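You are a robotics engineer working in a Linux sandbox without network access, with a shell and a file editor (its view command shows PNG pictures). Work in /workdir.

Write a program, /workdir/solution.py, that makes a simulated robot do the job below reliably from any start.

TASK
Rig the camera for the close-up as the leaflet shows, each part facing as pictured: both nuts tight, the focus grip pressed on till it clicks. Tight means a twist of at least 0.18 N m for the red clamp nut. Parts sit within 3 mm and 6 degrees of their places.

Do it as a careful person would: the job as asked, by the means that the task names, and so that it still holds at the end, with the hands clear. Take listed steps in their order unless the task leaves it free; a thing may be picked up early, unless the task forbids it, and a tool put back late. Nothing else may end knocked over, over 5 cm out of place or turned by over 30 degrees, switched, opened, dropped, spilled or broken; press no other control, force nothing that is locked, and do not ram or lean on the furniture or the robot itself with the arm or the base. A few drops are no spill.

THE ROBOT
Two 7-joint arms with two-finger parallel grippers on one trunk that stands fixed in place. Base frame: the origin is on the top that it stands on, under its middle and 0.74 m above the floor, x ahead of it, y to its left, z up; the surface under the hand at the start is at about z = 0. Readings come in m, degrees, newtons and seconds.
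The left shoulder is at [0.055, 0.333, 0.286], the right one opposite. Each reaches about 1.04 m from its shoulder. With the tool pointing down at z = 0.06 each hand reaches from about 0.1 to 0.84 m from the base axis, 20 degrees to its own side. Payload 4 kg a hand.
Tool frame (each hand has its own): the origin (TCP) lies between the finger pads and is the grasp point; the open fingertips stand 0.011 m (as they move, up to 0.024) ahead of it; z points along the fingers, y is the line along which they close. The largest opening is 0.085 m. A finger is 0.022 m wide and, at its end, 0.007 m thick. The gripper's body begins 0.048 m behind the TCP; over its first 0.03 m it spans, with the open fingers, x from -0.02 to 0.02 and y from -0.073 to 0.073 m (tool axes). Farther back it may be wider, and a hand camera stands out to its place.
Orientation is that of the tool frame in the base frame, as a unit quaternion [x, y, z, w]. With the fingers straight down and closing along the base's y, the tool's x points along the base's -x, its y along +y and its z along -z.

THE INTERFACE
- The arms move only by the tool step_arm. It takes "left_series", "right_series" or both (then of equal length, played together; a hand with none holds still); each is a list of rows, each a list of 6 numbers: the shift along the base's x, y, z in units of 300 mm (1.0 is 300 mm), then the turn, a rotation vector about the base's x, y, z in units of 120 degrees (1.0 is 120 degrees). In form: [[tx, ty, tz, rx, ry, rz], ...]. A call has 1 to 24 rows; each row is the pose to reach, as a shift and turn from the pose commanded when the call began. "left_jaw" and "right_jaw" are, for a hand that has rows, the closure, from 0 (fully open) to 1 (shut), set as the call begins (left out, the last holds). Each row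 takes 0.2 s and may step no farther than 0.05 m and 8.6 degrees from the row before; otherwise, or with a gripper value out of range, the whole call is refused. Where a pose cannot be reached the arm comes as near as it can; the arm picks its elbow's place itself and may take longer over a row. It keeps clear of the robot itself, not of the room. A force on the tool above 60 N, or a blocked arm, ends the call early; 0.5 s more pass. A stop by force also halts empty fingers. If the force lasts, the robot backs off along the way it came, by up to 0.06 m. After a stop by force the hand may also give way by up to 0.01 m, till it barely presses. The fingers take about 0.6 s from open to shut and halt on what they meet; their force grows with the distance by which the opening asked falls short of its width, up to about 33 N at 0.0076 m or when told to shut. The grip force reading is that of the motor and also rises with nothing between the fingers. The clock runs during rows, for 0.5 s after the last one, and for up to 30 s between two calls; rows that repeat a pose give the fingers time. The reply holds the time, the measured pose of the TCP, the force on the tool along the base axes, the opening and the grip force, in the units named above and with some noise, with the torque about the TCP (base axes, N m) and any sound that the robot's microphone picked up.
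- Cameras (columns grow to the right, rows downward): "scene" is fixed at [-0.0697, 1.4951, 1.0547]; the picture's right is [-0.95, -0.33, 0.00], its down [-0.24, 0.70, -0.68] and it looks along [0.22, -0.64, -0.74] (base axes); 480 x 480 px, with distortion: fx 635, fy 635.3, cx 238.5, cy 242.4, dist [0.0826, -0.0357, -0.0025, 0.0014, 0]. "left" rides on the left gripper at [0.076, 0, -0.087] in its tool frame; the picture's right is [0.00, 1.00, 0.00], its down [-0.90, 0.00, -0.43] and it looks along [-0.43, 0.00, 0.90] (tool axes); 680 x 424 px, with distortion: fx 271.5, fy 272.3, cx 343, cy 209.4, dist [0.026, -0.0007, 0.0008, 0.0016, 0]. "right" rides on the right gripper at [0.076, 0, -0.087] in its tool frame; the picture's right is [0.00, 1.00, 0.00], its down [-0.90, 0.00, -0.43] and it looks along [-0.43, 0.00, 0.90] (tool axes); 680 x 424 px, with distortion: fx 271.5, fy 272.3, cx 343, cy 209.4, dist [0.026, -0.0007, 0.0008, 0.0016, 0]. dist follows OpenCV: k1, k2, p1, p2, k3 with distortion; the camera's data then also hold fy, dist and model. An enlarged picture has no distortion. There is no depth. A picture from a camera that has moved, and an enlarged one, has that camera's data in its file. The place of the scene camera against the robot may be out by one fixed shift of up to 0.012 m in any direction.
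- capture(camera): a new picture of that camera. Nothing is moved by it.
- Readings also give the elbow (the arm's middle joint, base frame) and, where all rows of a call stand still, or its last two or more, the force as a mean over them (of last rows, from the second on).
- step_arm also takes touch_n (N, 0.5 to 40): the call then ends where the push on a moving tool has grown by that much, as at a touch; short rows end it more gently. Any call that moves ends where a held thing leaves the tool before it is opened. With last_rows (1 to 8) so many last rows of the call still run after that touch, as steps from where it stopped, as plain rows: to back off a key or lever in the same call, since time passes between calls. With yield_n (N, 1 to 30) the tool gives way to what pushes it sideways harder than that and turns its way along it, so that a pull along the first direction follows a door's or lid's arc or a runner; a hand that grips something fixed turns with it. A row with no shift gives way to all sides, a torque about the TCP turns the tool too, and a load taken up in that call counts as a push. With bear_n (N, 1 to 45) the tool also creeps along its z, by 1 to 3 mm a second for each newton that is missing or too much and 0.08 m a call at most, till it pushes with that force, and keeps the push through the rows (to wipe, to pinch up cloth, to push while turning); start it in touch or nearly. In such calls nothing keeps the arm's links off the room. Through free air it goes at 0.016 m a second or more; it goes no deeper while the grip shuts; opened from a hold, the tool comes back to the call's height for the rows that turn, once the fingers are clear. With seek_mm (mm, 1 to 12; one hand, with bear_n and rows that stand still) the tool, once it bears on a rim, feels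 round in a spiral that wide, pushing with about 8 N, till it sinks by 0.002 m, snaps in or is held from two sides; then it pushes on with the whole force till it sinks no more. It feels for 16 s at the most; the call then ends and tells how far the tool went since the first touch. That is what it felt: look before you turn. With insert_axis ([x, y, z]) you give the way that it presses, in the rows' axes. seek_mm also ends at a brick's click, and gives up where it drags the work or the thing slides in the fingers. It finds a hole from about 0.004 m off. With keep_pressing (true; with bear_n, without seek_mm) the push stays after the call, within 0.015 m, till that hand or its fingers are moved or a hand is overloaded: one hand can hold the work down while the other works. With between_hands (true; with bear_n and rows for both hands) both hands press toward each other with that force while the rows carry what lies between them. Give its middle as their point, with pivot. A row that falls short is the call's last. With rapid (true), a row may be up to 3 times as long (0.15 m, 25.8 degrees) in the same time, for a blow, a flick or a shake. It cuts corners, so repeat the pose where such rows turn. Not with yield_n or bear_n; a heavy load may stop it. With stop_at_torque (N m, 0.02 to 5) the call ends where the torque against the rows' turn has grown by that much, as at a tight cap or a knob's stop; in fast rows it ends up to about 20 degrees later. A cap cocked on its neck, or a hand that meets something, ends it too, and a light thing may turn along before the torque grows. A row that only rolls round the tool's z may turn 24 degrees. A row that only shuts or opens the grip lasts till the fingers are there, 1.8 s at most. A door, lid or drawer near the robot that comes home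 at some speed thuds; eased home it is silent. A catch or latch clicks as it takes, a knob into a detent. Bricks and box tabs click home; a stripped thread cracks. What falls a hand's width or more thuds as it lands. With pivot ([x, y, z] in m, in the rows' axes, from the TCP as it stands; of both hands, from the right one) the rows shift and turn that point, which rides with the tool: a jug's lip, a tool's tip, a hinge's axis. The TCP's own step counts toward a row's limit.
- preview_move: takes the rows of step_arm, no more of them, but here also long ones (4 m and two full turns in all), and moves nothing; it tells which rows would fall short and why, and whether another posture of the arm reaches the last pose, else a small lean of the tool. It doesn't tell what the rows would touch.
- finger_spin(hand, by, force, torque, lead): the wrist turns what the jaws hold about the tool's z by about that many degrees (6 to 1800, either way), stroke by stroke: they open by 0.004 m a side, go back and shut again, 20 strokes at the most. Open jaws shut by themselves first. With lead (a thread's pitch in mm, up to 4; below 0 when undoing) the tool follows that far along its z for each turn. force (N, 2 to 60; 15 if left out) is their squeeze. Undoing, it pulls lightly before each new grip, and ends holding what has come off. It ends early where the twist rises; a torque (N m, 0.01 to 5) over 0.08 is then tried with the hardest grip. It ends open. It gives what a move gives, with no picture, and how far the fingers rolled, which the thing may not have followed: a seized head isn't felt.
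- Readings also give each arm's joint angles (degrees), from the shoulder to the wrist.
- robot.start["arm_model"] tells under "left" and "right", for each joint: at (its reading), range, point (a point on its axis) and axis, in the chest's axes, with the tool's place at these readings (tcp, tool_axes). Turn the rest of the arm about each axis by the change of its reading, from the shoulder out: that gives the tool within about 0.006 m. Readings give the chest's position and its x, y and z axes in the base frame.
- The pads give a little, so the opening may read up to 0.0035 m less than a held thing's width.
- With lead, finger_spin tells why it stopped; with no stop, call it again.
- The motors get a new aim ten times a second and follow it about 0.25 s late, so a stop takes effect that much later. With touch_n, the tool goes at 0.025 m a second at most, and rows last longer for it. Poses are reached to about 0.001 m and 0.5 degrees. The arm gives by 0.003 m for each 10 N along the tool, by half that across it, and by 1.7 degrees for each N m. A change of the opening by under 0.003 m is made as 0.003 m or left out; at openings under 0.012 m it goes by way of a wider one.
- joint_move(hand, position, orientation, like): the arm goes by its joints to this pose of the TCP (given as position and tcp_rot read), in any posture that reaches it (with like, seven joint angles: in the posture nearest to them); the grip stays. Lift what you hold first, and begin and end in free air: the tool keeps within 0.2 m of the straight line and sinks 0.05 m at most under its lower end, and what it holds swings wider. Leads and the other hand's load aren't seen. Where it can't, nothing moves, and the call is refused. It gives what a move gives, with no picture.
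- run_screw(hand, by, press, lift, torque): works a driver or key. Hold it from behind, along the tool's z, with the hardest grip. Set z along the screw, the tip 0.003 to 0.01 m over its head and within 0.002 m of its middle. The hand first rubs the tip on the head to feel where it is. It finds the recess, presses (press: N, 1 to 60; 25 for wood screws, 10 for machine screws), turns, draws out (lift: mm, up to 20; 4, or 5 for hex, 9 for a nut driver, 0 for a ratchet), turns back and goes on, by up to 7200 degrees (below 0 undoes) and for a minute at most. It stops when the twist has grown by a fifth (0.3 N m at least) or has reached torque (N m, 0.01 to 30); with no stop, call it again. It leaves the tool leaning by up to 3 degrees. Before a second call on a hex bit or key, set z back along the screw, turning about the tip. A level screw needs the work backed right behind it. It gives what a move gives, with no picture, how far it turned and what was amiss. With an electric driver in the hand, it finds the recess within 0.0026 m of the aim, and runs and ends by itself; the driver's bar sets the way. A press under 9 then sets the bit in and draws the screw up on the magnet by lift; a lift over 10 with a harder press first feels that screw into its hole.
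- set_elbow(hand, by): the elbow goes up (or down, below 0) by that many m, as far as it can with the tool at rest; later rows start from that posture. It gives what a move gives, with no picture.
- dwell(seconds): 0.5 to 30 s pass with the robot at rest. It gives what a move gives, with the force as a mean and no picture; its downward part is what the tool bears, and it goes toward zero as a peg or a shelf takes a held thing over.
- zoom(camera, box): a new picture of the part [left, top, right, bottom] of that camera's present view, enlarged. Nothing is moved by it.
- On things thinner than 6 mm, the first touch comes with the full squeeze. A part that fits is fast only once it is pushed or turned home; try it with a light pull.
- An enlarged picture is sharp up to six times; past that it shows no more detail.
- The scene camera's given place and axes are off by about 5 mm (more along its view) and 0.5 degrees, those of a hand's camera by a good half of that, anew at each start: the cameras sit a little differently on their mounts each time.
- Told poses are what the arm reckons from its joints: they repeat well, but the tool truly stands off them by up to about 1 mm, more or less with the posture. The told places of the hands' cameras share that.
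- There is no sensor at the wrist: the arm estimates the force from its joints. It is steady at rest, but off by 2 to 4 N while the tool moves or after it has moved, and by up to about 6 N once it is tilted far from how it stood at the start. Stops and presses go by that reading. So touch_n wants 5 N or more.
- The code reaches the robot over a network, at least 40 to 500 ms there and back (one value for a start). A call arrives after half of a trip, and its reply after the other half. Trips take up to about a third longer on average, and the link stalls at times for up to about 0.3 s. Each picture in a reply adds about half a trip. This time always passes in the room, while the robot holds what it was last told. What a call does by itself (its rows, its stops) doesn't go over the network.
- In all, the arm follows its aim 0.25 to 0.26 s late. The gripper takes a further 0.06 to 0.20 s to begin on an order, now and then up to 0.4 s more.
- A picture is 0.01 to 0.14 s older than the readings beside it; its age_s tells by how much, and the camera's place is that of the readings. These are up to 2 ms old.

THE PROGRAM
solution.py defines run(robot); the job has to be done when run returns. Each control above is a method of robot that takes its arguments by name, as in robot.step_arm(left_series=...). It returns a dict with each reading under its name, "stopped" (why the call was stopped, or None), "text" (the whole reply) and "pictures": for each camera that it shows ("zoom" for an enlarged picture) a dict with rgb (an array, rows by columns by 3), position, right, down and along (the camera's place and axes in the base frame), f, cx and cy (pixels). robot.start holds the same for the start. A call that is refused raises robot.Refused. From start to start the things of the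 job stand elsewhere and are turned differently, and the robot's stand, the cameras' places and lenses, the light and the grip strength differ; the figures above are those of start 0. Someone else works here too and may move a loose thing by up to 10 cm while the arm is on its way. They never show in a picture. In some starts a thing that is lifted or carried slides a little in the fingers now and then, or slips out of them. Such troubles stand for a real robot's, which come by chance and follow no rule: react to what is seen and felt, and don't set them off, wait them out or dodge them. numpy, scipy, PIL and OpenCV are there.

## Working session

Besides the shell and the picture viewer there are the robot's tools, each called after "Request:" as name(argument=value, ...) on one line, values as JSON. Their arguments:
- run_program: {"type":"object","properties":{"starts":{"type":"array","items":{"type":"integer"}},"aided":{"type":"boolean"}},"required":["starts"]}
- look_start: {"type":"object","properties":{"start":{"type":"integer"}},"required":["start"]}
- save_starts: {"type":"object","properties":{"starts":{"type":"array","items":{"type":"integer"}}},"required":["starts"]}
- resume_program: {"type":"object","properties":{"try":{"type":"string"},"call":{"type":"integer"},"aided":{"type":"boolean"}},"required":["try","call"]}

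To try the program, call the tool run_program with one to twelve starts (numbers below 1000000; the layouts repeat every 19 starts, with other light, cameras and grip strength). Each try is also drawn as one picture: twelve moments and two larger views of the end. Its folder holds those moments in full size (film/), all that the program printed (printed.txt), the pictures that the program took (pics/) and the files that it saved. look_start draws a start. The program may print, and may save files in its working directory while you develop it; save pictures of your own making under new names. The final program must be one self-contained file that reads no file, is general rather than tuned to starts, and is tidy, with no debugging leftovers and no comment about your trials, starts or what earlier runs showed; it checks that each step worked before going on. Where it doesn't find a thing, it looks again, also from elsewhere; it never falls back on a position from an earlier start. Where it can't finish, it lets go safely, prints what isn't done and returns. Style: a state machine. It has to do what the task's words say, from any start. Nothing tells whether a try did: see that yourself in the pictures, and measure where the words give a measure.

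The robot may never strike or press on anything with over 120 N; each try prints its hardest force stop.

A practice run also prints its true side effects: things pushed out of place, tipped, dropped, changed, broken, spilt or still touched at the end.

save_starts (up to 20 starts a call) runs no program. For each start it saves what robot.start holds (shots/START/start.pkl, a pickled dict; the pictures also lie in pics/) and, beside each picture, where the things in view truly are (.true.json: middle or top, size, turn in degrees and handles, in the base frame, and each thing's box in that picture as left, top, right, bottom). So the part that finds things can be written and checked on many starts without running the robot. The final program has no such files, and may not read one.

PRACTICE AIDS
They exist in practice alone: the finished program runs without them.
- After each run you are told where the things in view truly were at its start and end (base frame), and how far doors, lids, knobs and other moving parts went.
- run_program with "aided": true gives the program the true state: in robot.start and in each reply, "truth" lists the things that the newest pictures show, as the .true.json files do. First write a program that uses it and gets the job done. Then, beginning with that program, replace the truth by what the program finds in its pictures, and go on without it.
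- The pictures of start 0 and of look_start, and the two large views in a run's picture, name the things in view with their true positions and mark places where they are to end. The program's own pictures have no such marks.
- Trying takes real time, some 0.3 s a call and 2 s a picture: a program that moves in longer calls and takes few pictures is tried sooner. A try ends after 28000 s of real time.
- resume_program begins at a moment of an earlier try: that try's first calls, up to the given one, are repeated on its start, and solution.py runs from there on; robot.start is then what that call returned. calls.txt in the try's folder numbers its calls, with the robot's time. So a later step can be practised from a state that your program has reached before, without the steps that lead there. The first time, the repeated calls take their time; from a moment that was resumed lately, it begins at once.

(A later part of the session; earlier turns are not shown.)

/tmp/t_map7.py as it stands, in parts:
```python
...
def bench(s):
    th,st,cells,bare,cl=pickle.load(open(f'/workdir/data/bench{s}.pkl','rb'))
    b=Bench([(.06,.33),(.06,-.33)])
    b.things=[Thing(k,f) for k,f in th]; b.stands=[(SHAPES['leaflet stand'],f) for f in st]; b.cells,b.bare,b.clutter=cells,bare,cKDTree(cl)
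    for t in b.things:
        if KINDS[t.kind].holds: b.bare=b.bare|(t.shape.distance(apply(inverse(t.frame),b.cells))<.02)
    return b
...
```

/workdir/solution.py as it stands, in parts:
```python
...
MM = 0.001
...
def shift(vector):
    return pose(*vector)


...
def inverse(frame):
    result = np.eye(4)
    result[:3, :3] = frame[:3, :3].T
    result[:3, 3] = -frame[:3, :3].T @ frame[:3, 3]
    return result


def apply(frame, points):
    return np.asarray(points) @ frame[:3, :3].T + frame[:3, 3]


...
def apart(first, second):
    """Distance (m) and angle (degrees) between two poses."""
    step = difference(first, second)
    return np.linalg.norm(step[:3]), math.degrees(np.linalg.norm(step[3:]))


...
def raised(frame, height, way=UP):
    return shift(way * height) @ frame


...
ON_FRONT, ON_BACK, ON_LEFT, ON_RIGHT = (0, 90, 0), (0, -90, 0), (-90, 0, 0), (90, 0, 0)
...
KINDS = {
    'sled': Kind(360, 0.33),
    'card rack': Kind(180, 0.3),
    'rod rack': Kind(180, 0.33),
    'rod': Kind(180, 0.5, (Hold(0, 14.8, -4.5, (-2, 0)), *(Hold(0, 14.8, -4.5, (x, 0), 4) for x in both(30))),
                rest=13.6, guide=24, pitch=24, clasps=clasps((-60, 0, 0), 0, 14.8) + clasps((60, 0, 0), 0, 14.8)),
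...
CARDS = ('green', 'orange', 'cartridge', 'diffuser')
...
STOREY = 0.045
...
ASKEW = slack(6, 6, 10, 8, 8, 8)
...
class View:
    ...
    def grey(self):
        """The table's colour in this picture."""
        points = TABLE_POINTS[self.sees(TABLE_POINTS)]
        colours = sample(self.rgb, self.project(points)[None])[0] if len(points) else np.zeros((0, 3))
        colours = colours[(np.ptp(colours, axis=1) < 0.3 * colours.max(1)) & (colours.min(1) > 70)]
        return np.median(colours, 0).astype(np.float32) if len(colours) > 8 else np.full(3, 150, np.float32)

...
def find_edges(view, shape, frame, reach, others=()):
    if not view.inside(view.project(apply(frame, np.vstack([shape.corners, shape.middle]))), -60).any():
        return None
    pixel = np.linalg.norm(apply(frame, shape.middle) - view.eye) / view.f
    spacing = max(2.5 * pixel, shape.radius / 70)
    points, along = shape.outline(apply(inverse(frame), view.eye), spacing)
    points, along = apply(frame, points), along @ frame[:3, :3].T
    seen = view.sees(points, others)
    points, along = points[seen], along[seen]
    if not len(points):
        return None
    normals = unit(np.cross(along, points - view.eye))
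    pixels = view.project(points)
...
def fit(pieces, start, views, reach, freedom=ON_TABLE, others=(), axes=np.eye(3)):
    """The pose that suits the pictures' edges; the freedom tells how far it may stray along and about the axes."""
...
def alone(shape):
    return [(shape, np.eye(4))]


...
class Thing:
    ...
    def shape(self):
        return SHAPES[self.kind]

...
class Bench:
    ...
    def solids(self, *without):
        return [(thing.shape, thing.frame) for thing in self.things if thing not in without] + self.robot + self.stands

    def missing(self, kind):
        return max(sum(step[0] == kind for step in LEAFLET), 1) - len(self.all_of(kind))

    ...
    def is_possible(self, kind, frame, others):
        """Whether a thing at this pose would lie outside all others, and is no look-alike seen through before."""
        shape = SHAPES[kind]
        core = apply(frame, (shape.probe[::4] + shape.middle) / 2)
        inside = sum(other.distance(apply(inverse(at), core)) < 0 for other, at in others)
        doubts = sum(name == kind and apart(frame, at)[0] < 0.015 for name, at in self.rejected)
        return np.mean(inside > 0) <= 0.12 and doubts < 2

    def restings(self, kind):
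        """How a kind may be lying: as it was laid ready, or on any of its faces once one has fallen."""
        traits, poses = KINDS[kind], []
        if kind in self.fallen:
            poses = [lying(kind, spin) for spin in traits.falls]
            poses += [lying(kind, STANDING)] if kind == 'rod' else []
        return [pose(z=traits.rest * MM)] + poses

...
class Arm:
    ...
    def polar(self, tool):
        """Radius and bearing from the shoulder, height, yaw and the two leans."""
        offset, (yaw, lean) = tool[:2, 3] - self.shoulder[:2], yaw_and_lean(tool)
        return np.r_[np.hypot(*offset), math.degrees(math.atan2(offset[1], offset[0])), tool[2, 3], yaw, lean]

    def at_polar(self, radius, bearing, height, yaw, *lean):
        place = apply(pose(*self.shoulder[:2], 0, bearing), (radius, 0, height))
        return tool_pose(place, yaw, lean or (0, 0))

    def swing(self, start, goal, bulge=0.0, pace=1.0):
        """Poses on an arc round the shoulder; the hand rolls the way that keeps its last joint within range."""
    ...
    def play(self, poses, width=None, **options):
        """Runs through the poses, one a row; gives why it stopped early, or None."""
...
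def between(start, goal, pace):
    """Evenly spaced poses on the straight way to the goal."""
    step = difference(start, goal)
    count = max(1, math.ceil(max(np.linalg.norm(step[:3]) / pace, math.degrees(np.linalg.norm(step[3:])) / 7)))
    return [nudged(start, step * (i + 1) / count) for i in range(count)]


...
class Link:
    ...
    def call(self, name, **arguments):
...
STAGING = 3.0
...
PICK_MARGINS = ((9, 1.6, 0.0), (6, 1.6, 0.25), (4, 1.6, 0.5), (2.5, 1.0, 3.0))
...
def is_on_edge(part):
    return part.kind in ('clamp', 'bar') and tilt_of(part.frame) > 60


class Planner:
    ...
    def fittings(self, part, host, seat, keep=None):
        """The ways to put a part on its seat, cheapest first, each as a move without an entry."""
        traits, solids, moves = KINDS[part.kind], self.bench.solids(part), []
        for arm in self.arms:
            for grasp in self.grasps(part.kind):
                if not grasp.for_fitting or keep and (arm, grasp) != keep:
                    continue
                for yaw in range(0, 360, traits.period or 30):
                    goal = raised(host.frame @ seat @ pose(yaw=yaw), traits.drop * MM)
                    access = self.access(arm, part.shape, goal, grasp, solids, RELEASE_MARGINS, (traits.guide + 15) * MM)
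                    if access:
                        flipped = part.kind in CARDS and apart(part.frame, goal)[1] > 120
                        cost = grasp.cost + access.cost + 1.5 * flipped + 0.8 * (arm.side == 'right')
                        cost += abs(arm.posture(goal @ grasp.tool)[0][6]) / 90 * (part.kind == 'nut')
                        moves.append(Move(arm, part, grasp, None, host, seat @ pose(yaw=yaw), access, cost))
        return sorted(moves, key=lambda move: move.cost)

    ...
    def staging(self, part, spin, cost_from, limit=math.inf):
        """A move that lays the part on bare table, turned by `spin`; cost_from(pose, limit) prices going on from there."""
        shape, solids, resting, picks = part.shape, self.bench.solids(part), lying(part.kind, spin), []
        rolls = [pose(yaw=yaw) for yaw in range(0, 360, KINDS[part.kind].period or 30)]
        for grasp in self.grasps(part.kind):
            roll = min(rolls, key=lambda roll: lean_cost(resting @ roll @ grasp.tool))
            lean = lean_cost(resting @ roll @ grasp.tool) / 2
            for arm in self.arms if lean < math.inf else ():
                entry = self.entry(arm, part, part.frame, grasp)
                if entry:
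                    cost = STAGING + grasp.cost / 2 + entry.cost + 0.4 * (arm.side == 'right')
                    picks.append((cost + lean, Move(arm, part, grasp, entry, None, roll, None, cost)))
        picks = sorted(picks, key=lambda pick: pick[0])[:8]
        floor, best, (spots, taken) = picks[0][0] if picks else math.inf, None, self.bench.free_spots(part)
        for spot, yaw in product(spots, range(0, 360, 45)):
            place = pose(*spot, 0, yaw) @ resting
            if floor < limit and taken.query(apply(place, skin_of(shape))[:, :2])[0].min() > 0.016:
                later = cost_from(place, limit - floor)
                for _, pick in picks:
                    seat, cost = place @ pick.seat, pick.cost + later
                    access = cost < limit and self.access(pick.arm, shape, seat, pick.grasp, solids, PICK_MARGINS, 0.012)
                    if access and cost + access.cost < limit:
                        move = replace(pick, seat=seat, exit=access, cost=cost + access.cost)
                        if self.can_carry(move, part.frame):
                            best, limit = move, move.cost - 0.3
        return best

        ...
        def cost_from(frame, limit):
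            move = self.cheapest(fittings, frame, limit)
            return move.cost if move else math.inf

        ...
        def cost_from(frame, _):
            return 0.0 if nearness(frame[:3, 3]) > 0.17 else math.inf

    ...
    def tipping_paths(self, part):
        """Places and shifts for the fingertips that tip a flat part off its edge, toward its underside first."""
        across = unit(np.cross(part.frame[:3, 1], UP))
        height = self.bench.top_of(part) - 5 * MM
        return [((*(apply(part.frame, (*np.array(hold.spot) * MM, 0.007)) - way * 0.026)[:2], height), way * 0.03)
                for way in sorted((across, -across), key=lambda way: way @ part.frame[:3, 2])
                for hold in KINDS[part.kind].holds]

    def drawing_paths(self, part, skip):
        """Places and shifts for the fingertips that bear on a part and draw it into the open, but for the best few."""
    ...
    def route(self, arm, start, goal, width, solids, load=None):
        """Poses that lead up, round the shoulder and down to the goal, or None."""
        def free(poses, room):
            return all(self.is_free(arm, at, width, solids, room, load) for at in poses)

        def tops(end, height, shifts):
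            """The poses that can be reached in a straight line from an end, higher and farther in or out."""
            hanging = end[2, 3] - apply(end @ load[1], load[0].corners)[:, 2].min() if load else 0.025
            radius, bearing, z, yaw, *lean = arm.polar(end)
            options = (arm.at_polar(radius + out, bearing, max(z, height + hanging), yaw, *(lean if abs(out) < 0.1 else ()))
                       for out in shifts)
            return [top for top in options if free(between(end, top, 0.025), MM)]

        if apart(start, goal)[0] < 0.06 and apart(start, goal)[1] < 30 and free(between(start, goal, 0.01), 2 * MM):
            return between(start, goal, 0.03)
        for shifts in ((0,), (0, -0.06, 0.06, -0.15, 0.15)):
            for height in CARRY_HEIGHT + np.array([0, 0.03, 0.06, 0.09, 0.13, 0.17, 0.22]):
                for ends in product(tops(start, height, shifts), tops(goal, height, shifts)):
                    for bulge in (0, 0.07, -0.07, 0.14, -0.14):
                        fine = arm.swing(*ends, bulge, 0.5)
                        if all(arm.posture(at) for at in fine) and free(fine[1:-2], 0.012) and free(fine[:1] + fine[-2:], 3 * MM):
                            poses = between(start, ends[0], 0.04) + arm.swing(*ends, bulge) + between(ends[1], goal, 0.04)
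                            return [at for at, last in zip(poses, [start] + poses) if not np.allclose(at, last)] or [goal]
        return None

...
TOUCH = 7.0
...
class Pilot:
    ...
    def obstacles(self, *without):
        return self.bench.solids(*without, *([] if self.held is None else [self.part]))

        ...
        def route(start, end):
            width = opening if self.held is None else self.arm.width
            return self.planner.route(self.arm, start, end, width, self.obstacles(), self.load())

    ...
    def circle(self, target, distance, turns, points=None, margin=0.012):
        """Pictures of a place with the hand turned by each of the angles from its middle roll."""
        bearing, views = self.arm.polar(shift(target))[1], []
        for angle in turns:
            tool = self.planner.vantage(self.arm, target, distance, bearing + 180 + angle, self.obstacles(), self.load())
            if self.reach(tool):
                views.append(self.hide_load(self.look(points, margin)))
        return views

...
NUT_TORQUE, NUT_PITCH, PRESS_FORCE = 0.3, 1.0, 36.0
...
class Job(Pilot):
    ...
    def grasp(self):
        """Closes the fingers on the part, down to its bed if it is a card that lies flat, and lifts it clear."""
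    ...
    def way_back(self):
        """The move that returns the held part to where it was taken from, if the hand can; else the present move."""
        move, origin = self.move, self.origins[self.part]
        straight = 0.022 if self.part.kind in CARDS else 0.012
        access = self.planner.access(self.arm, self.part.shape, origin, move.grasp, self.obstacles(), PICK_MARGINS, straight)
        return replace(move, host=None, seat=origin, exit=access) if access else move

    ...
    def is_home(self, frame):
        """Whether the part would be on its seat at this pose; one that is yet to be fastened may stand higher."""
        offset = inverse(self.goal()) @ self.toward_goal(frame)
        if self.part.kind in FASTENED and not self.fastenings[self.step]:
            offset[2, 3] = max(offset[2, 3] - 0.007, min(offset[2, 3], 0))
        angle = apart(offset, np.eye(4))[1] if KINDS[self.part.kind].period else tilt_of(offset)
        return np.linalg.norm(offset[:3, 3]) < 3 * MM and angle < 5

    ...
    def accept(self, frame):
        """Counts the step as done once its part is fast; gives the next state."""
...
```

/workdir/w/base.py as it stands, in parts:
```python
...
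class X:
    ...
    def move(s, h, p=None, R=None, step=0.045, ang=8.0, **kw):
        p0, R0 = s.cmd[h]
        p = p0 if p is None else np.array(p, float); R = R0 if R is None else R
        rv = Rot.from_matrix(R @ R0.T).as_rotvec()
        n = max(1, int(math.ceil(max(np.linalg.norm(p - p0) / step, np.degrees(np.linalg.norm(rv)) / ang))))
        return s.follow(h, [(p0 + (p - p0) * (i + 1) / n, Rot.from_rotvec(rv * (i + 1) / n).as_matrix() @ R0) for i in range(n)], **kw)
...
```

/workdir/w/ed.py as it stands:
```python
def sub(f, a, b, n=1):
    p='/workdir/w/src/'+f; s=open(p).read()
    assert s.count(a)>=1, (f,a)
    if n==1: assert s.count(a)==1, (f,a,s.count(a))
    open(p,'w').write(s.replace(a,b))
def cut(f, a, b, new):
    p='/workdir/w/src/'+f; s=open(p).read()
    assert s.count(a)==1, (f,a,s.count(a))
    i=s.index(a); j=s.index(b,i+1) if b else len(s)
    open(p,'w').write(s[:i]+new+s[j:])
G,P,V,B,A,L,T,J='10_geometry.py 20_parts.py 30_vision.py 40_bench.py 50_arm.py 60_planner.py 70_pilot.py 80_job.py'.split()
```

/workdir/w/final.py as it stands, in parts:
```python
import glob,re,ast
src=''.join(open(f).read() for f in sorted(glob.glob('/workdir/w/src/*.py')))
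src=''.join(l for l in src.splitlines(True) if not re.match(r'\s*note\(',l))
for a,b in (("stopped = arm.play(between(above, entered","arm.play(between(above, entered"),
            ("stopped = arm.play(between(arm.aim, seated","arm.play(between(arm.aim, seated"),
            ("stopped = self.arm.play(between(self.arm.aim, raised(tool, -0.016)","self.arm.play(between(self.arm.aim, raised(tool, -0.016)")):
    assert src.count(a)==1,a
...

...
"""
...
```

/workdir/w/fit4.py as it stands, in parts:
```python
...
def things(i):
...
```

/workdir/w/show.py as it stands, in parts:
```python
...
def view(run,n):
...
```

```bash
cd /workdir; awk 'length>120 && !/note\(/ {print FILENAME":"FNR": "$0}' w/src/*.py | sed 's#w/src/##'; sed -n 60,233p w/src/10_geometry.py; grep -n "#" w/src/*.py | grep -v -- "-----" | cut -c1-200
```

```text
20_parts.py:226:     'microphone': Kind(360, 0.38, (Hold(0, 24, 9),), guide=12, drop=0.4, falls=(ON_LEFT, ON_RIGHT, (0, 44, 0), (0, -48, 0)),
20_parts.py:272:         spins = [pose(yaw=period * i / count)[:3, 1] * tilt for tilt, count in zip(tilts, counts) for i in np.arange(count)]
20_parts.py:274:     return [raised(at, lift) for at in poses for lift in np.arange(0, STOREY, 0.011) if apply(at, shape.middle)[2] + lift < 0.066]
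30_vision.py:107:         return np.array([seen / self.grey, np.where(burnt, np.maximum(2 * seen - 255, 0) / self.grey.mean(), seen / self.grey)])
30_vision.py:325:                 yield cv2.warpPerspective(view.rgb, onto, size, flags=flags, borderMode=cv2.BORDER_REPLICATE), weight, view
40_bench.py:163:             frames = [fit(alone(shape), start, sweep.views, reach, ASKEW, others) for start in starts if start is not None]
40_bench.py:171:         level = [best[1]] + [at for resting in self.restings(kind) for at in self.guesses(kind, sweep, [resting], others, 1)]
40_bench.py:177:                                if apply(at, shape.vertices)[:, 2].min() > -3 * MM and self.is_possible(kind, at, others)])
40_bench.py:178:             if rival[0].edges > best[0].edges + 0.07 and rival[0].edges * rival[0].score > best[0].edges * best[0].score:
40_bench.py:195:         """Follows or forgets the loose things near a place that have shifted, and looks there for all that is missing."""
40_bench.py:197:         for thing in [thing for thing in self.things[1:] if not thing.host and np.abs(thing.centre - place)[:2].max() < 0.18]:
40_bench.py:236:         """Marks where the table is bare but for the parts, and where something low stands that is no part of the kit."""
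50_arm.py:210:         picture = self.link.call('zoom', camera=self.side, box=[int(round(v)) for v in (*low, *high)])['pictures']['zoom']
60_planner.py:102:         for yaw, pitch in product((0,) if traits.period or clasp.axis == 2 else range(0, 180, 30), range(-165, 181, 15)):
60_planner.py:207:                     access = self.access(arm, part.shape, goal, grasp, solids, RELEASE_MARGINS, (traits.guide + 15) * MM)
60_planner.py:231:         """A move that lays the part on bare table, turned by `spin`; cost_from(pose, limit) prices going on from there."""
60_planner.py:250:                     access = cost < limit and self.access(pick.arm, shape, seat, pick.grasp, solids, PICK_MARGINS, 0.012)
60_planner.py:273:         if not fittings or kind in CARDS and (direct or not fallen) or direct and direct.cost < fittings[0].cost + STAGING:
60_planner.py:333:         solids, paths = self.bench.solids(part), self.tipping_paths(part) if is_on_edge(part) else self.drawing_paths(part, skip)
60_planner.py:353:         return bool(self.route(move.arm, start, goal, grasp.width, self.bench.solids(part), (part.shape, inverse(grasp.tool))))
60_planner.py:364:             options = (arm.at_polar(radius + out, bearing, max(z, height + hanging), yaw, *(lean if abs(out) < 0.1 else ()))
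60_planner.py:375:                         if all(arm.posture(at) for at in fine) and free(fine[1:-2], 0.012) and free(fine[:1] + fine[-2:], 3 * MM):
60_planner.py:376:                             poses = between(start, ends[0], 0.04) + arm.swing(*ends, bulge) + between(ends[1], goal, 0.04)
60_planner.py:377:                             return [at for at, last in zip(poses, [start] + poses) if not np.allclose(at, last)] or [goal]
70_pilot.py:21:           + [(down, 0, angle, slack(0.3, 0.3, 2, 0.3, 5, 0.4), 1.14) for down in (0, 4) for angle in (-12, -7, -3, 3, 7, 12)])
70_pilot.py:159:             tool = self.planner.vantage(self.arm, target, distance, bearing + 180 + angle, self.obstacles(), self.load())
80_job.py:133:         views = self.circle(part.centre, 0.11, (side - 105, side, side + 105), apply(part.frame, part.shape.corners), 0.03)
80_job.py:145:         touched = arm.play(between(arm.aim, raised(start, 0 if is_on_edge(self.part) else -0.012), 0.002), touch_n=TOUCH)
80_job.py:271:         access = self.planner.access(self.arm, self.part.shape, origin, move.grasp, self.obstacles(), PICK_MARGINS, straight)
80_job.py:360:             reply = self.link.call('finger_spin', hand=arm.side, by=120 if stops else 720, torque=NUT_TORQUE, lead=NUT_PITCH)
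80_job.py:412:         return self.accept(frame) if self.is_home(frame) and verdict.edges > 0.62 and verdict.score > 0.36 else self.examine

def apart(first, second):
    """Distance (m) and angle (degrees) between two poses."""
    step = difference(first, second)
    return np.linalg.norm(step[:3]), math.degrees(np.linalg.norm(step[3:]))


def yaw_of(frame):
    return math.degrees(math.atan2(frame[1, 0], frame[0, 0]))


def tilt_of(frame):
    """The angle in degrees between a frame's z and the vertical."""
    return math.degrees(math.acos(np.clip(frame[2, 2], -1, 1)))


def raised(frame, height, way=UP):
    return shift(way * height) @ frame


def swivelled(frame, point, axis, degrees):
    """The frame turned about a line through a point; both are given in the base frame."""
    return shift(point) @ turn(axis, degrees) @ shift(-point) @ frame


def wrap(degrees):
    return (degrees + 180.0) % 360.0 - 180.0


def unit(vectors):
    return vectors / np.maximum(np.linalg.norm(vectors, axis=-1, keepdims=True), 1e-12)


def box(x, y, z, tint, taper=(0, 0)):
    """A convex solid as two rings of corners (mm); the taper narrows the top."""
    def ring(height, dx, dy):
        x0, x1, y0, y1 = x[0] + dx, x[1] - dx, y[0] + dy, y[1] - dy
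        return [(x0, y0, height), (x1, y0, height), (x1, y1, height), (x0, y1, height)]
    return np.array(ring(z[0], 0, 0), float), np.array(ring(z[1], *taper), float), tint


def drum(axis, middle, radius, span, tint, end_radius=None, sides=24):
    """A cylinder or cone along x (axis 0) or z (axis 2); middle holds the two other coordinates."""
    angles = np.arange(sides) * 2 * math.pi / sides

    def ring(r, at):
        a, b, c = middle[0] + r * np.cos(angles), middle[1] + r * np.sin(angles), np.full(sides, float(at))
        return np.stack([c, a, b] if axis == 0 else [a, b, c], axis=1)
    return ring(radius, span[0]), ring(end_radius or radius, span[1]), tint


def both(half):
    return (-half, half)


class Shape:
    """A rigid thing made of convex solids, in its own frame.

    Its edges are rounded by `fillet` mm, and creases of fewer degrees than `crease` do not show.
    """

    def __init__(self, solids, fillet=0.0, crease=18):
        self.fillet, self.flush = fillet * MM, math.cos(math.radians(crease))
        self.rings = [(low * MM, high * MM) for low, high, _ in solids]
        normals, offsets, tints, starts, edges, bounds = [], [], [], [], [], []
        for low, high, tint in solids:
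            low, high, n, first = low * MM, high * MM, len(low), len(normals)
            corners = np.vstack([low, high])
            faces = [np.array([low[i], low[(i + 1) % n], high[(i + 1) % n], high[i]]) for i in range(n)]
            for face in faces + [low, high]:
                spokes = face - face.mean(0)
                normal = unit(np.cross(spokes, np.roll(spokes, -1, 0)).sum(0) * 1e12)
                normal *= np.sign(normal @ (face.mean(0) - corners.mean(0)))
                normals.append(normal)
                offsets.append(normal @ face.mean(0))
                tints.append(tint)
            for i in range(n):
                j = (i + 1) % n
                edges.append((low[i], high[i], first + (i - 1) % n, first + i, n > 8))
                edges.append((low[i], low[j], first + i, first + n, False))
                edges.append((high[i], high[j], first + i, first + n + 1, False))
            starts.append(first)
            bounds.append((corners.min(0), corners.max(0)))
        self.normals, self.offsets, self.tints = np.array(normals), np.array(offsets), np.array(tints)
        self.starts, self.bounds = np.array(starts), np.array(bounds)
        self.tails, self.heads, self.left, self.right, self.smooth = (np.array(v) for v in zip(*edges))
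        self.vertices = np.vstack([ring for rings in self.rings for ring in rings])
        self.low, self.high = self.bounds[:, 0].min(0), self.bounds[:, 1].max(0)
        self.middle = (self.low + self.high) / 2
        self.radius = np.linalg.norm(self.high - self.low) / 2
        self.corners = np.stack(np.meshgrid(*zip(self.low, self.high)), -1).reshape(-1, 3)

    def distance(self, points):
        """A lower bound on each point's distance from the shape, below zero inside it."""
        return np.maximum.reduceat(points @ self.normals.T - self.offsets, self.starts, axis=1).min(1)

    def grounded(self, frame):
        """The frame lifted or lowered till the shape touches the table."""
        return raised(frame, -apply(frame, self.vertices)[:, 2].min())

    def skin(self, spacing):
        """Points spread over the surface of the solids."""
        points = []
        for low, high in self.rings:
            ring = np.hstack([low, high])
            lengths = np.r_[0, np.cumsum(np.linalg.norm(np.roll(low, -1, 0) - low, axis=1))]
            marks = np.arange(0, lengths[-1], spacing)
            if len(low) <= 8:
                marks = np.r_[marks, lengths[:-1]]
            ring = np.stack([np.interp(marks, lengths, np.r_[column, column[0]]) for column in ring.T], 1)
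            rows = int(np.linalg.norm(high - low, axis=1).max() / spacing) + 2
            points += [ring[:, :3] + (ring[:, 3:] - ring[:, :3]) * t for t in np.linspace(0, 1, rows)]
            for cap in (ring[:, :3], ring[:, 3:]):
                rows = int(np.linalg.norm(cap - cap.mean(0), axis=1).min() / spacing) + 1
                points += [cap.mean(0) + (cap - cap.mean(0)) * t for t in np.arange(rows) / rows]
        points = np.vstack(points)
        return points[np.unique(np.round(points / spacing * 2), axis=0, return_index=True)[1]]

    @cached_property
    def probe(self):
        """Points spread over the faces, away from the edges, for checking colours."""
        random, points = np.random.default_rng(0), []
        for low, high in self.rings:
            after, later = np.roll(low, -1, 0), np.roll(high, -1, 0)
            hubs = [np.tile(ring.mean(0), (len(low), 1)) for ring in (low, high)]
            for a, b, c in ((low, after, high), (after, later, high), (hubs[0], low, after), (hubs[1], high, later)):
                areas = np.linalg.norm(np.cross(b - a, c - a), axis=1) * 90 / self.radius ** 2
                index = np.repeat(np.arange(len(a)), (areas + random.random(len(a))).astype(int))
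                mix = random.dirichlet((1.5, 1.5, 1.5), len(index))
                points.append(a[index] * mix[:, :1] + b[index] * mix[:, 1:2] + c[index] * mix[:, 2:])
        return np.vstack(points)

    def cast(self, eye, rays):
        """For unit rays from the eye: the distance to the first hit (inf if none) and the face hit."""
        depth, face = np.full(len(rays), np.inf), np.zeros(len(rays), int)
        near = np.linalg.norm(np.cross(rays, self.middle - eye), axis=1) < self.radius + MM
        if near.any():
            slope = rays[near] @ self.normals.T
            reach = (self.offsets - self.normals @ eye) / np.where(np.abs(slope) < 1e-9, 1e-9, slope)
            entering = np.where(slope <= -1e-9, reach, -np.inf)
            enter = np.maximum.reduceat(entering, self.starts, axis=1)
            leave = np.minimum.reduceat(np.where(slope > -1e-9, reach, np.inf), self.starts, axis=1)
            enter[(enter > leave) | (enter < 0)] = np.inf
            solid = enter.argmin(1)
            depth[near] = enter.min(1)
            own = np.searchsorted(self.starts, np.arange(len(self.normals)), 'right') - 1 == solid[:, None]
            face[near] = np.where(own, entering, -np.inf).argmax(1)
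        return depth, face

    def outline(self, eye, spacing):
        """Points on the edges that can be seen from the eye, with their directions."""
        facing = self.normals @ eye > self.offsets
        a, b = facing[self.left], facing[self.right]
        chosen = np.flatnonzero(np.where(self.smooth, a != b, a | b) & (self.tints[self.left] < CHROME))
        lengths = np.linalg.norm(self.heads - self.tails, axis=1)[chosen]
        marks = np.arange(spacing / 2, lengths.sum(), spacing)
        index = np.searchsorted(np.cumsum(lengths), marks)
        share = 1 - (np.cumsum(lengths)[index] - marks) / lengths[index]
        edge = chosen[index]
        along = self.heads[edge] - self.tails[edge]
        points = self.tails[edge] + along * share[:, None]
        rays, distance = unit(points - eye), np.linalg.norm(points - eye, axis=1)
        aside = unit(np.cross(along, rays)) * 0.15 * MM
        depth, face = self.cast(eye, np.vstack([rays, unit(points + aside - eye), unit(points - aside - eye)]))
        (own, one, two), (_, face1, face2) = np.minimum(depth, 9).reshape(3, -1), face.reshape(3, -1)
        seam = ((np.abs(one - two) < 2 * MM) & (self.tints[face1] == self.tints[face2])
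                & ((self.normals[face1] * self.normals[face2]).sum(1) > self.flush))
        keep = (own > distance - 0.3 * MM) & ~seam
        left, right = self.normals[self.left[edge]], self.normals[self.right[edge]]
        outward = np.where((a != b)[edge, None], unit(aside), unit(left + right))
        outward *= np.sign((outward * (left + right)).sum(1))[:, None]
        inset = np.maximum((outward * (left + right)).sum(1) - 1, 0) * (np.abs((left * right).sum(1)) < 0.1)
        inset *= self.tints[self.left[edge]] != HOLE
        return (points - outward * (inset * self.fillet)[:, None])[keep], unit(along[keep])
w/src/20_parts.py:4:# The sled's x runs from the camera toward the hood; its focus block is on the -y side.
w/src/20_parts.py:277:# The leaflet's steps in their order: the part, what it sits on, and where in that thing's frame.
w/src/20_parts.py:278:# The bar's outer parts are aimed a little outward, since rubbing on a tenon's outer side tips the bar.
w/src/60_planner.py:10:# Openings to try: the margin on each side of the part (mm), the room that the hand needs (mm), and the cost.
w/src/70_pilot.py:10:# How freely a fit may move a thing that is expected to be so.
w/src/70_pilot.py:18:# How a part may slide between the pads: down and aside (mm), round (degrees), the fit's freedom, and the doubt of it.
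w/src/80_job.py:36:    # Finding things
w/src/80_job.py:87:    # Choosing and taking a part
w/src/80_job.py:234:    # Putting it in its place
w/src/80_job.py:350:    # Fastening
w/src/80_job.py:388:    # Checking
w/src/80_job.py:471:    # Setbacks and the end
```

```bash
cd /workdir; cp -r w/src w/src_v8; cat > /tmp/e4.py <<'E'
exec(open('/workdir/w/ed.py').read())
sub(P,"guide=12, drop=0.4, falls=(ON_LEFT, ON_RIGHT, (0, 44, 0), (0, -48, 0)),","guide=12, drop=0.4,\n                       falls=(ON_LEFT, ON_RIGHT, (0, 44, 0), (0, -48, 0)),")
sub(P,"[:3, 1] * tilt for tilt, count in zip","[:3, 1] * tilt\n                 for tilt, count in zip")
sub(P,"np.arange(0, STOREY, 0.011) if apply","np.arange(0, STOREY, 0.011)\n            if apply")
sub(V,"        return np.array([seen / self.grey, np.where(burnt, np.maximum(2 * seen - 255, 0) / self.grey.mean(), seen / self.grey)])",
"        deglared = np.where(burnt, np.maximum(2 * seen - 255, 0) / self.grey.mean(), seen / self.grey)\n        return np.array([seen / self.grey, deglared])")
sub(V,"                yield cv2.warpPerspective(view.rgb, onto, size, flags=flags, borderMode=cv2.BORDER_REPLICATE), weight, view",
"                image = cv2.warpPerspective(view.rgb, onto, size, flags=flags, borderMode=cv2.BORDER_REPLICATE)\n                yield image, weight, view")
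sub(B,"frames = [fit(alone(shape), start, sweep.views, reach, ASKEW, others) for start in starts if start is not None]","frames = [fit(alone(shape), at, sweep.views, reach, ASKEW, others) for at in starts if at is not None]")
sub(B,"level = [best[1]] + [at for resting in self.restings(kind) for at in","level = [best[1]] + [at for resting in self.restings(kind)\n                             for at in")
sub(B,"[:, 2].min() > -3 * MM and self.is_possible(kind, at, others)])","[:, 2].min() > -3 * MM\n                               and self.is_possible(kind, at, others)])")
sub(B,"            if rival[0].edges > best[0].edges + 0.07 and rival[0].edges * rival[0].score > best[0].edges * best[0].score:\n",
"            new, old = rival[0], best[0]\n            if new.edges > old.edges + 0.07 and new.edges * new.score > old.edges * old.score:\n")
sub(B,"Follows or forgets the loose things near a place that have shifted, and looks there for all that is missing.","Follows or forgets the loose things near a place that have shifted, and looks there for what is missing.")
sub(B,"        for thing in [thing for thing in self.things[1:] if not thing.host and np.abs(thing.centre - place)[:2].max() < 0.18]:",
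"        loose = [thing for thing in self.things[1:] if not thing.host]\n        for thing in [thing for thing in loose if np.abs(thing.centre - place)[:2].max() < 0.18]:")
sub(B,"Marks where the table is bare but for the parts, and where something low stands that is no part of the kit.","Marks where the table is bare but for the parts, and where something low stands that is not of the kit.")
sub(A,"        picture = self.link.call('zoom', camera=self.side, box=[int(round(v)) for v in (*low, *high)])['pictures']['zoom']",
"        window = [int(round(value)) for value in (*low, *high)]\n        picture = self.link.call('zoom', camera=self.side, box=window)['pictures']['zoom']")
sub(L,"        for yaw, pitch in product((0,) if traits.period or clasp.axis == 2 else range(0, 180, 30), range(-165, 181, 15)):",
"        yaws = (0,) if traits.period or clasp.axis == 2 else range(0, 180, 30)\n        for yaw, pitch in product(yaws, range(-165, 181, 15)):")
sub(L,"        traits, solids, moves = KINDS[part.kind], self.bench.solids(part), []\n","        traits, solids, moves = KINDS[part.kind], self.bench.solids(part), []\n        straight = (traits.guide + 15) * MM\n")
sub(L,"RELEASE_MARGINS, (traits.guide + 15) * MM)","RELEASE_MARGINS, straight)")
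sub(L,"A move that lays the part on bare table, turned by `spin`; cost_from(pose, limit) prices going on from there.","A move that lays the part on bare table, turned by `spin`; cost_from(pose, limit) prices what follows.")
sub(L,"""                    seat, cost = place @ pick.seat, pick.cost + later
                    access = cost < limit and self.access(pick.arm, shape, seat, pick.grasp, solids, PICK_MARGINS, 0.012)""",
"""                    arm, seat, cost = pick.arm, place @ pick.seat, pick.cost + later
                    access = cost < limit and self.access(arm, shape, seat, pick.grasp, solids, PICK_MARGINS, 0.012)""")
sub(L,"        if not fittings or kind in CARDS and (direct or not fallen) or direct and direct.cost < fittings[0].cost + STAGING:",
"        good = direct and (kind in CARDS or direct.cost < fittings[0].cost + STAGING)\n        if good or not fittings or kind in CARDS and not fallen:")
sub(L,"        solids, paths = self.bench.solids(part), self.tipping_paths(part) if is_on_edge(part) else self.drawing_paths(part, skip)",
"        solids = self.bench.solids(part)\n        paths = self.tipping_paths(part) if is_on_edge(part) else self.drawing_paths(part, skip)")
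sub(L,"        return bool(self.route(move.arm, start, goal, grasp.width, self.bench.solids(part), (part.shape, inverse(grasp.tool))))",
"        load = part.shape, inverse(grasp.tool)\n        return bool(self.route(move.arm, start, goal, grasp.width, self.bench.solids(part), load))")
sub(L,"""            options = (arm.at_polar(radius + out, bearing, max(z, height + hanging), yaw, *(lean if abs(out) < 0.1 else ()))
                       for out in shifts)""","""            z = max(z, height + hanging)
            options = (arm.at_polar(radius + out, bearing, z, yaw, *(lean if abs(out) < 0.1 else ())) for out in shifts)""")
cut(L,"""                    for bulge in (0, 0.07""","""        return None

    def vantage""","""                    for bulge in (0, 0.07, -0.07, 0.14, -0.14):
                        if can_swing(ends, bulge):
                            return joined(ends, bulge)
""")
sub(L,"""        if apart(start, goal)[0] < 0.06 and""","""        def can_swing(ends, bulge):
            fine = arm.swing(*ends, bulge, 0.5)
            return all(map(arm.posture, fine)) and free(fine[1:-2], 0.012) and free(fine[:1] + fine[-2:], 3 * MM)

        def joined(ends, bulge):
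            poses = between(start, ends[0], 0.04) + arm.swing(*ends, bulge) + between(ends[1], goal, 0.04)
            return [at for at, last in zip(poses, [start] + poses) if not np.allclose(at, last)] or [goal]

        if apart(start, goal)[0] < 0.06 and""")
sub(T,"1.14) for down in (0, 4) for angle","1.14)\n             for down in (0, 4) for angle")
sub(T,"""        bearing, views = self.arm.polar(shift(target))[1], []
        for angle in turns:
            tool = self.planner.vantage(self.arm, target, distance, bearing + 180 + angle,""","""        yaw, views = self.arm.polar(shift(target))[1] + 180, []
        for angle in turns:
            tool = self.planner.vantage(self.arm, target, distance, yaw + angle,""")
sub(J,"        views = self.circle(part.centre, 0.11, (side - 105, side, side + 105), apply(part.frame, part.shape.corners), 0.03)",
"        corners = apply(part.frame, part.shape.corners)\n        views = self.circle(part.centre, 0.11, (side - 105, side, side + 105), corners, 0.03)")
sub(J,"        touched = arm.play(between(arm.aim, raised(start, 0 if is_on_edge(self.part) else -0.012), 0.002), touch_n=TOUCH)",
"        lowest = start if is_on_edge(self.part) else raised(start, -0.012)\n        touched = arm.play(between(arm.aim, lowest, 0.002), touch_n=TOUCH)")
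sub(J,"""        straight = 0.022 if self.part.kind in CARDS else 0.012
        access = self.planner.access(self.arm, self.part.shape, origin, move.grasp, self.obstacles(), PICK_MARGINS, straight)""",
"""        shape, straight = self.part.shape, 0.022 if self.part.kind in CARDS else 0.012
        access = self.planner.access(self.arm, shape, origin, move.grasp, self.obstacles(), PICK_MARGINS, straight)""")
sub(J,"            reply = self.link.call('finger_spin', hand=arm.side, by=120 if stops else 720, torque=NUT_TORQUE, lead=NUT_PITCH)",
"            angle = 120 if stops else 720\n            reply = self.link.call('finger_spin', hand=arm.side, by=angle, torque=NUT_TORQUE, lead=NUT_PITCH)")
sub(J,"        return self.accept(frame) if self.is_home(frame) and verdict.edges > 0.62 and verdict.score > 0.36 else self.examine",
"        clear = verdict.edges > 0.62 and verdict.score > 0.36\n        return self.accept(frame) if clear and self.is_home(frame) else self.examine")
E
python3 /tmp/e4.py; python3 w/final.py; python3 w/lint.py solution.py; (python3 w/t_plan.py 6 > /tmp/p1.txt &); python3 w/t_plan.py 11 | cut -c1-420; sleep 45; cut -c1-400 /tmp/p1.txt; grep "^11" /tmp/p2.txt | cut -c1-420
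```

```text
unused: ['_']
long lines: []
11 67s rod:l l12 w15 c1.7 q58 | clamp:l l0 w24 c1.2 q-4 | nut:r STAGE l0 w29 c3.9 q-114 | monitor:l STAGE l12 w22 c3.3 q-33 | nut:l STAGE l36 w29 c7.9 q-18 | lens:l l24 w48 c1.5 q-1 | bar:l STAGE l24 w26 c4.8 q-22 | microphone:r STAGE l24 w24 c5.2 q94
6 106s rod:l l24 w15 c1.1 q39 | clamp:r STAGE l12 w24 c5.3 q-83 | clamp:l l0 w24 c1.7 q-111 | clamp:l STAGE l36 w24 c5.8 q-2 | clamp:r l0 w24 c0.9 q-124 | nut:r STAGE l12 w29 c4.0 q99 | nut:l STAGE l36 w29 c6.0 q-2 | nut:l l0 w29 c1.1 q-146 | bar:r STAGE l24 w26 c5.5 q-111
11 67s rod:l l12 w15 c1.7 q58 | clamp:l l0 w24 c1.2 q-4 | nut:r STAGE l0 w29 c3.9 q-114 | monitor:l STAGE l12 w22 c3.3 q-33 | nut:l STAGE l36 w29 c7.9 q-18 | lens:l l24 w48 c1.5 q-1 | bar:l STAGE l24 w26 c4.8 q-22 | microphone:r STAGE l24 w24 c5.2 q94
```

```bash
cd /workdir; cp solution.py w/final_v8.py; ls runs/028_start85 runs/028_start85/film; ls runs/028_start85/pics | tail -5
```

```text
runs/028_start85:
calls.txt
film
film.png
log.txt
my
notes.txt
pics
printed.txt
solution.py

runs/028_start85/film:
00_0s.png
01_23s.png
02_42s.png
03_62s.png
04_109s.png
05_129s.png
06_159s.png
07_191s.png
08_227s.png
09_267s.png
10_322s.png
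11_391s.png
220_zoom.png
222_zoom.json
222_zoom.png
224_zoom.json
224_zoom.png
```

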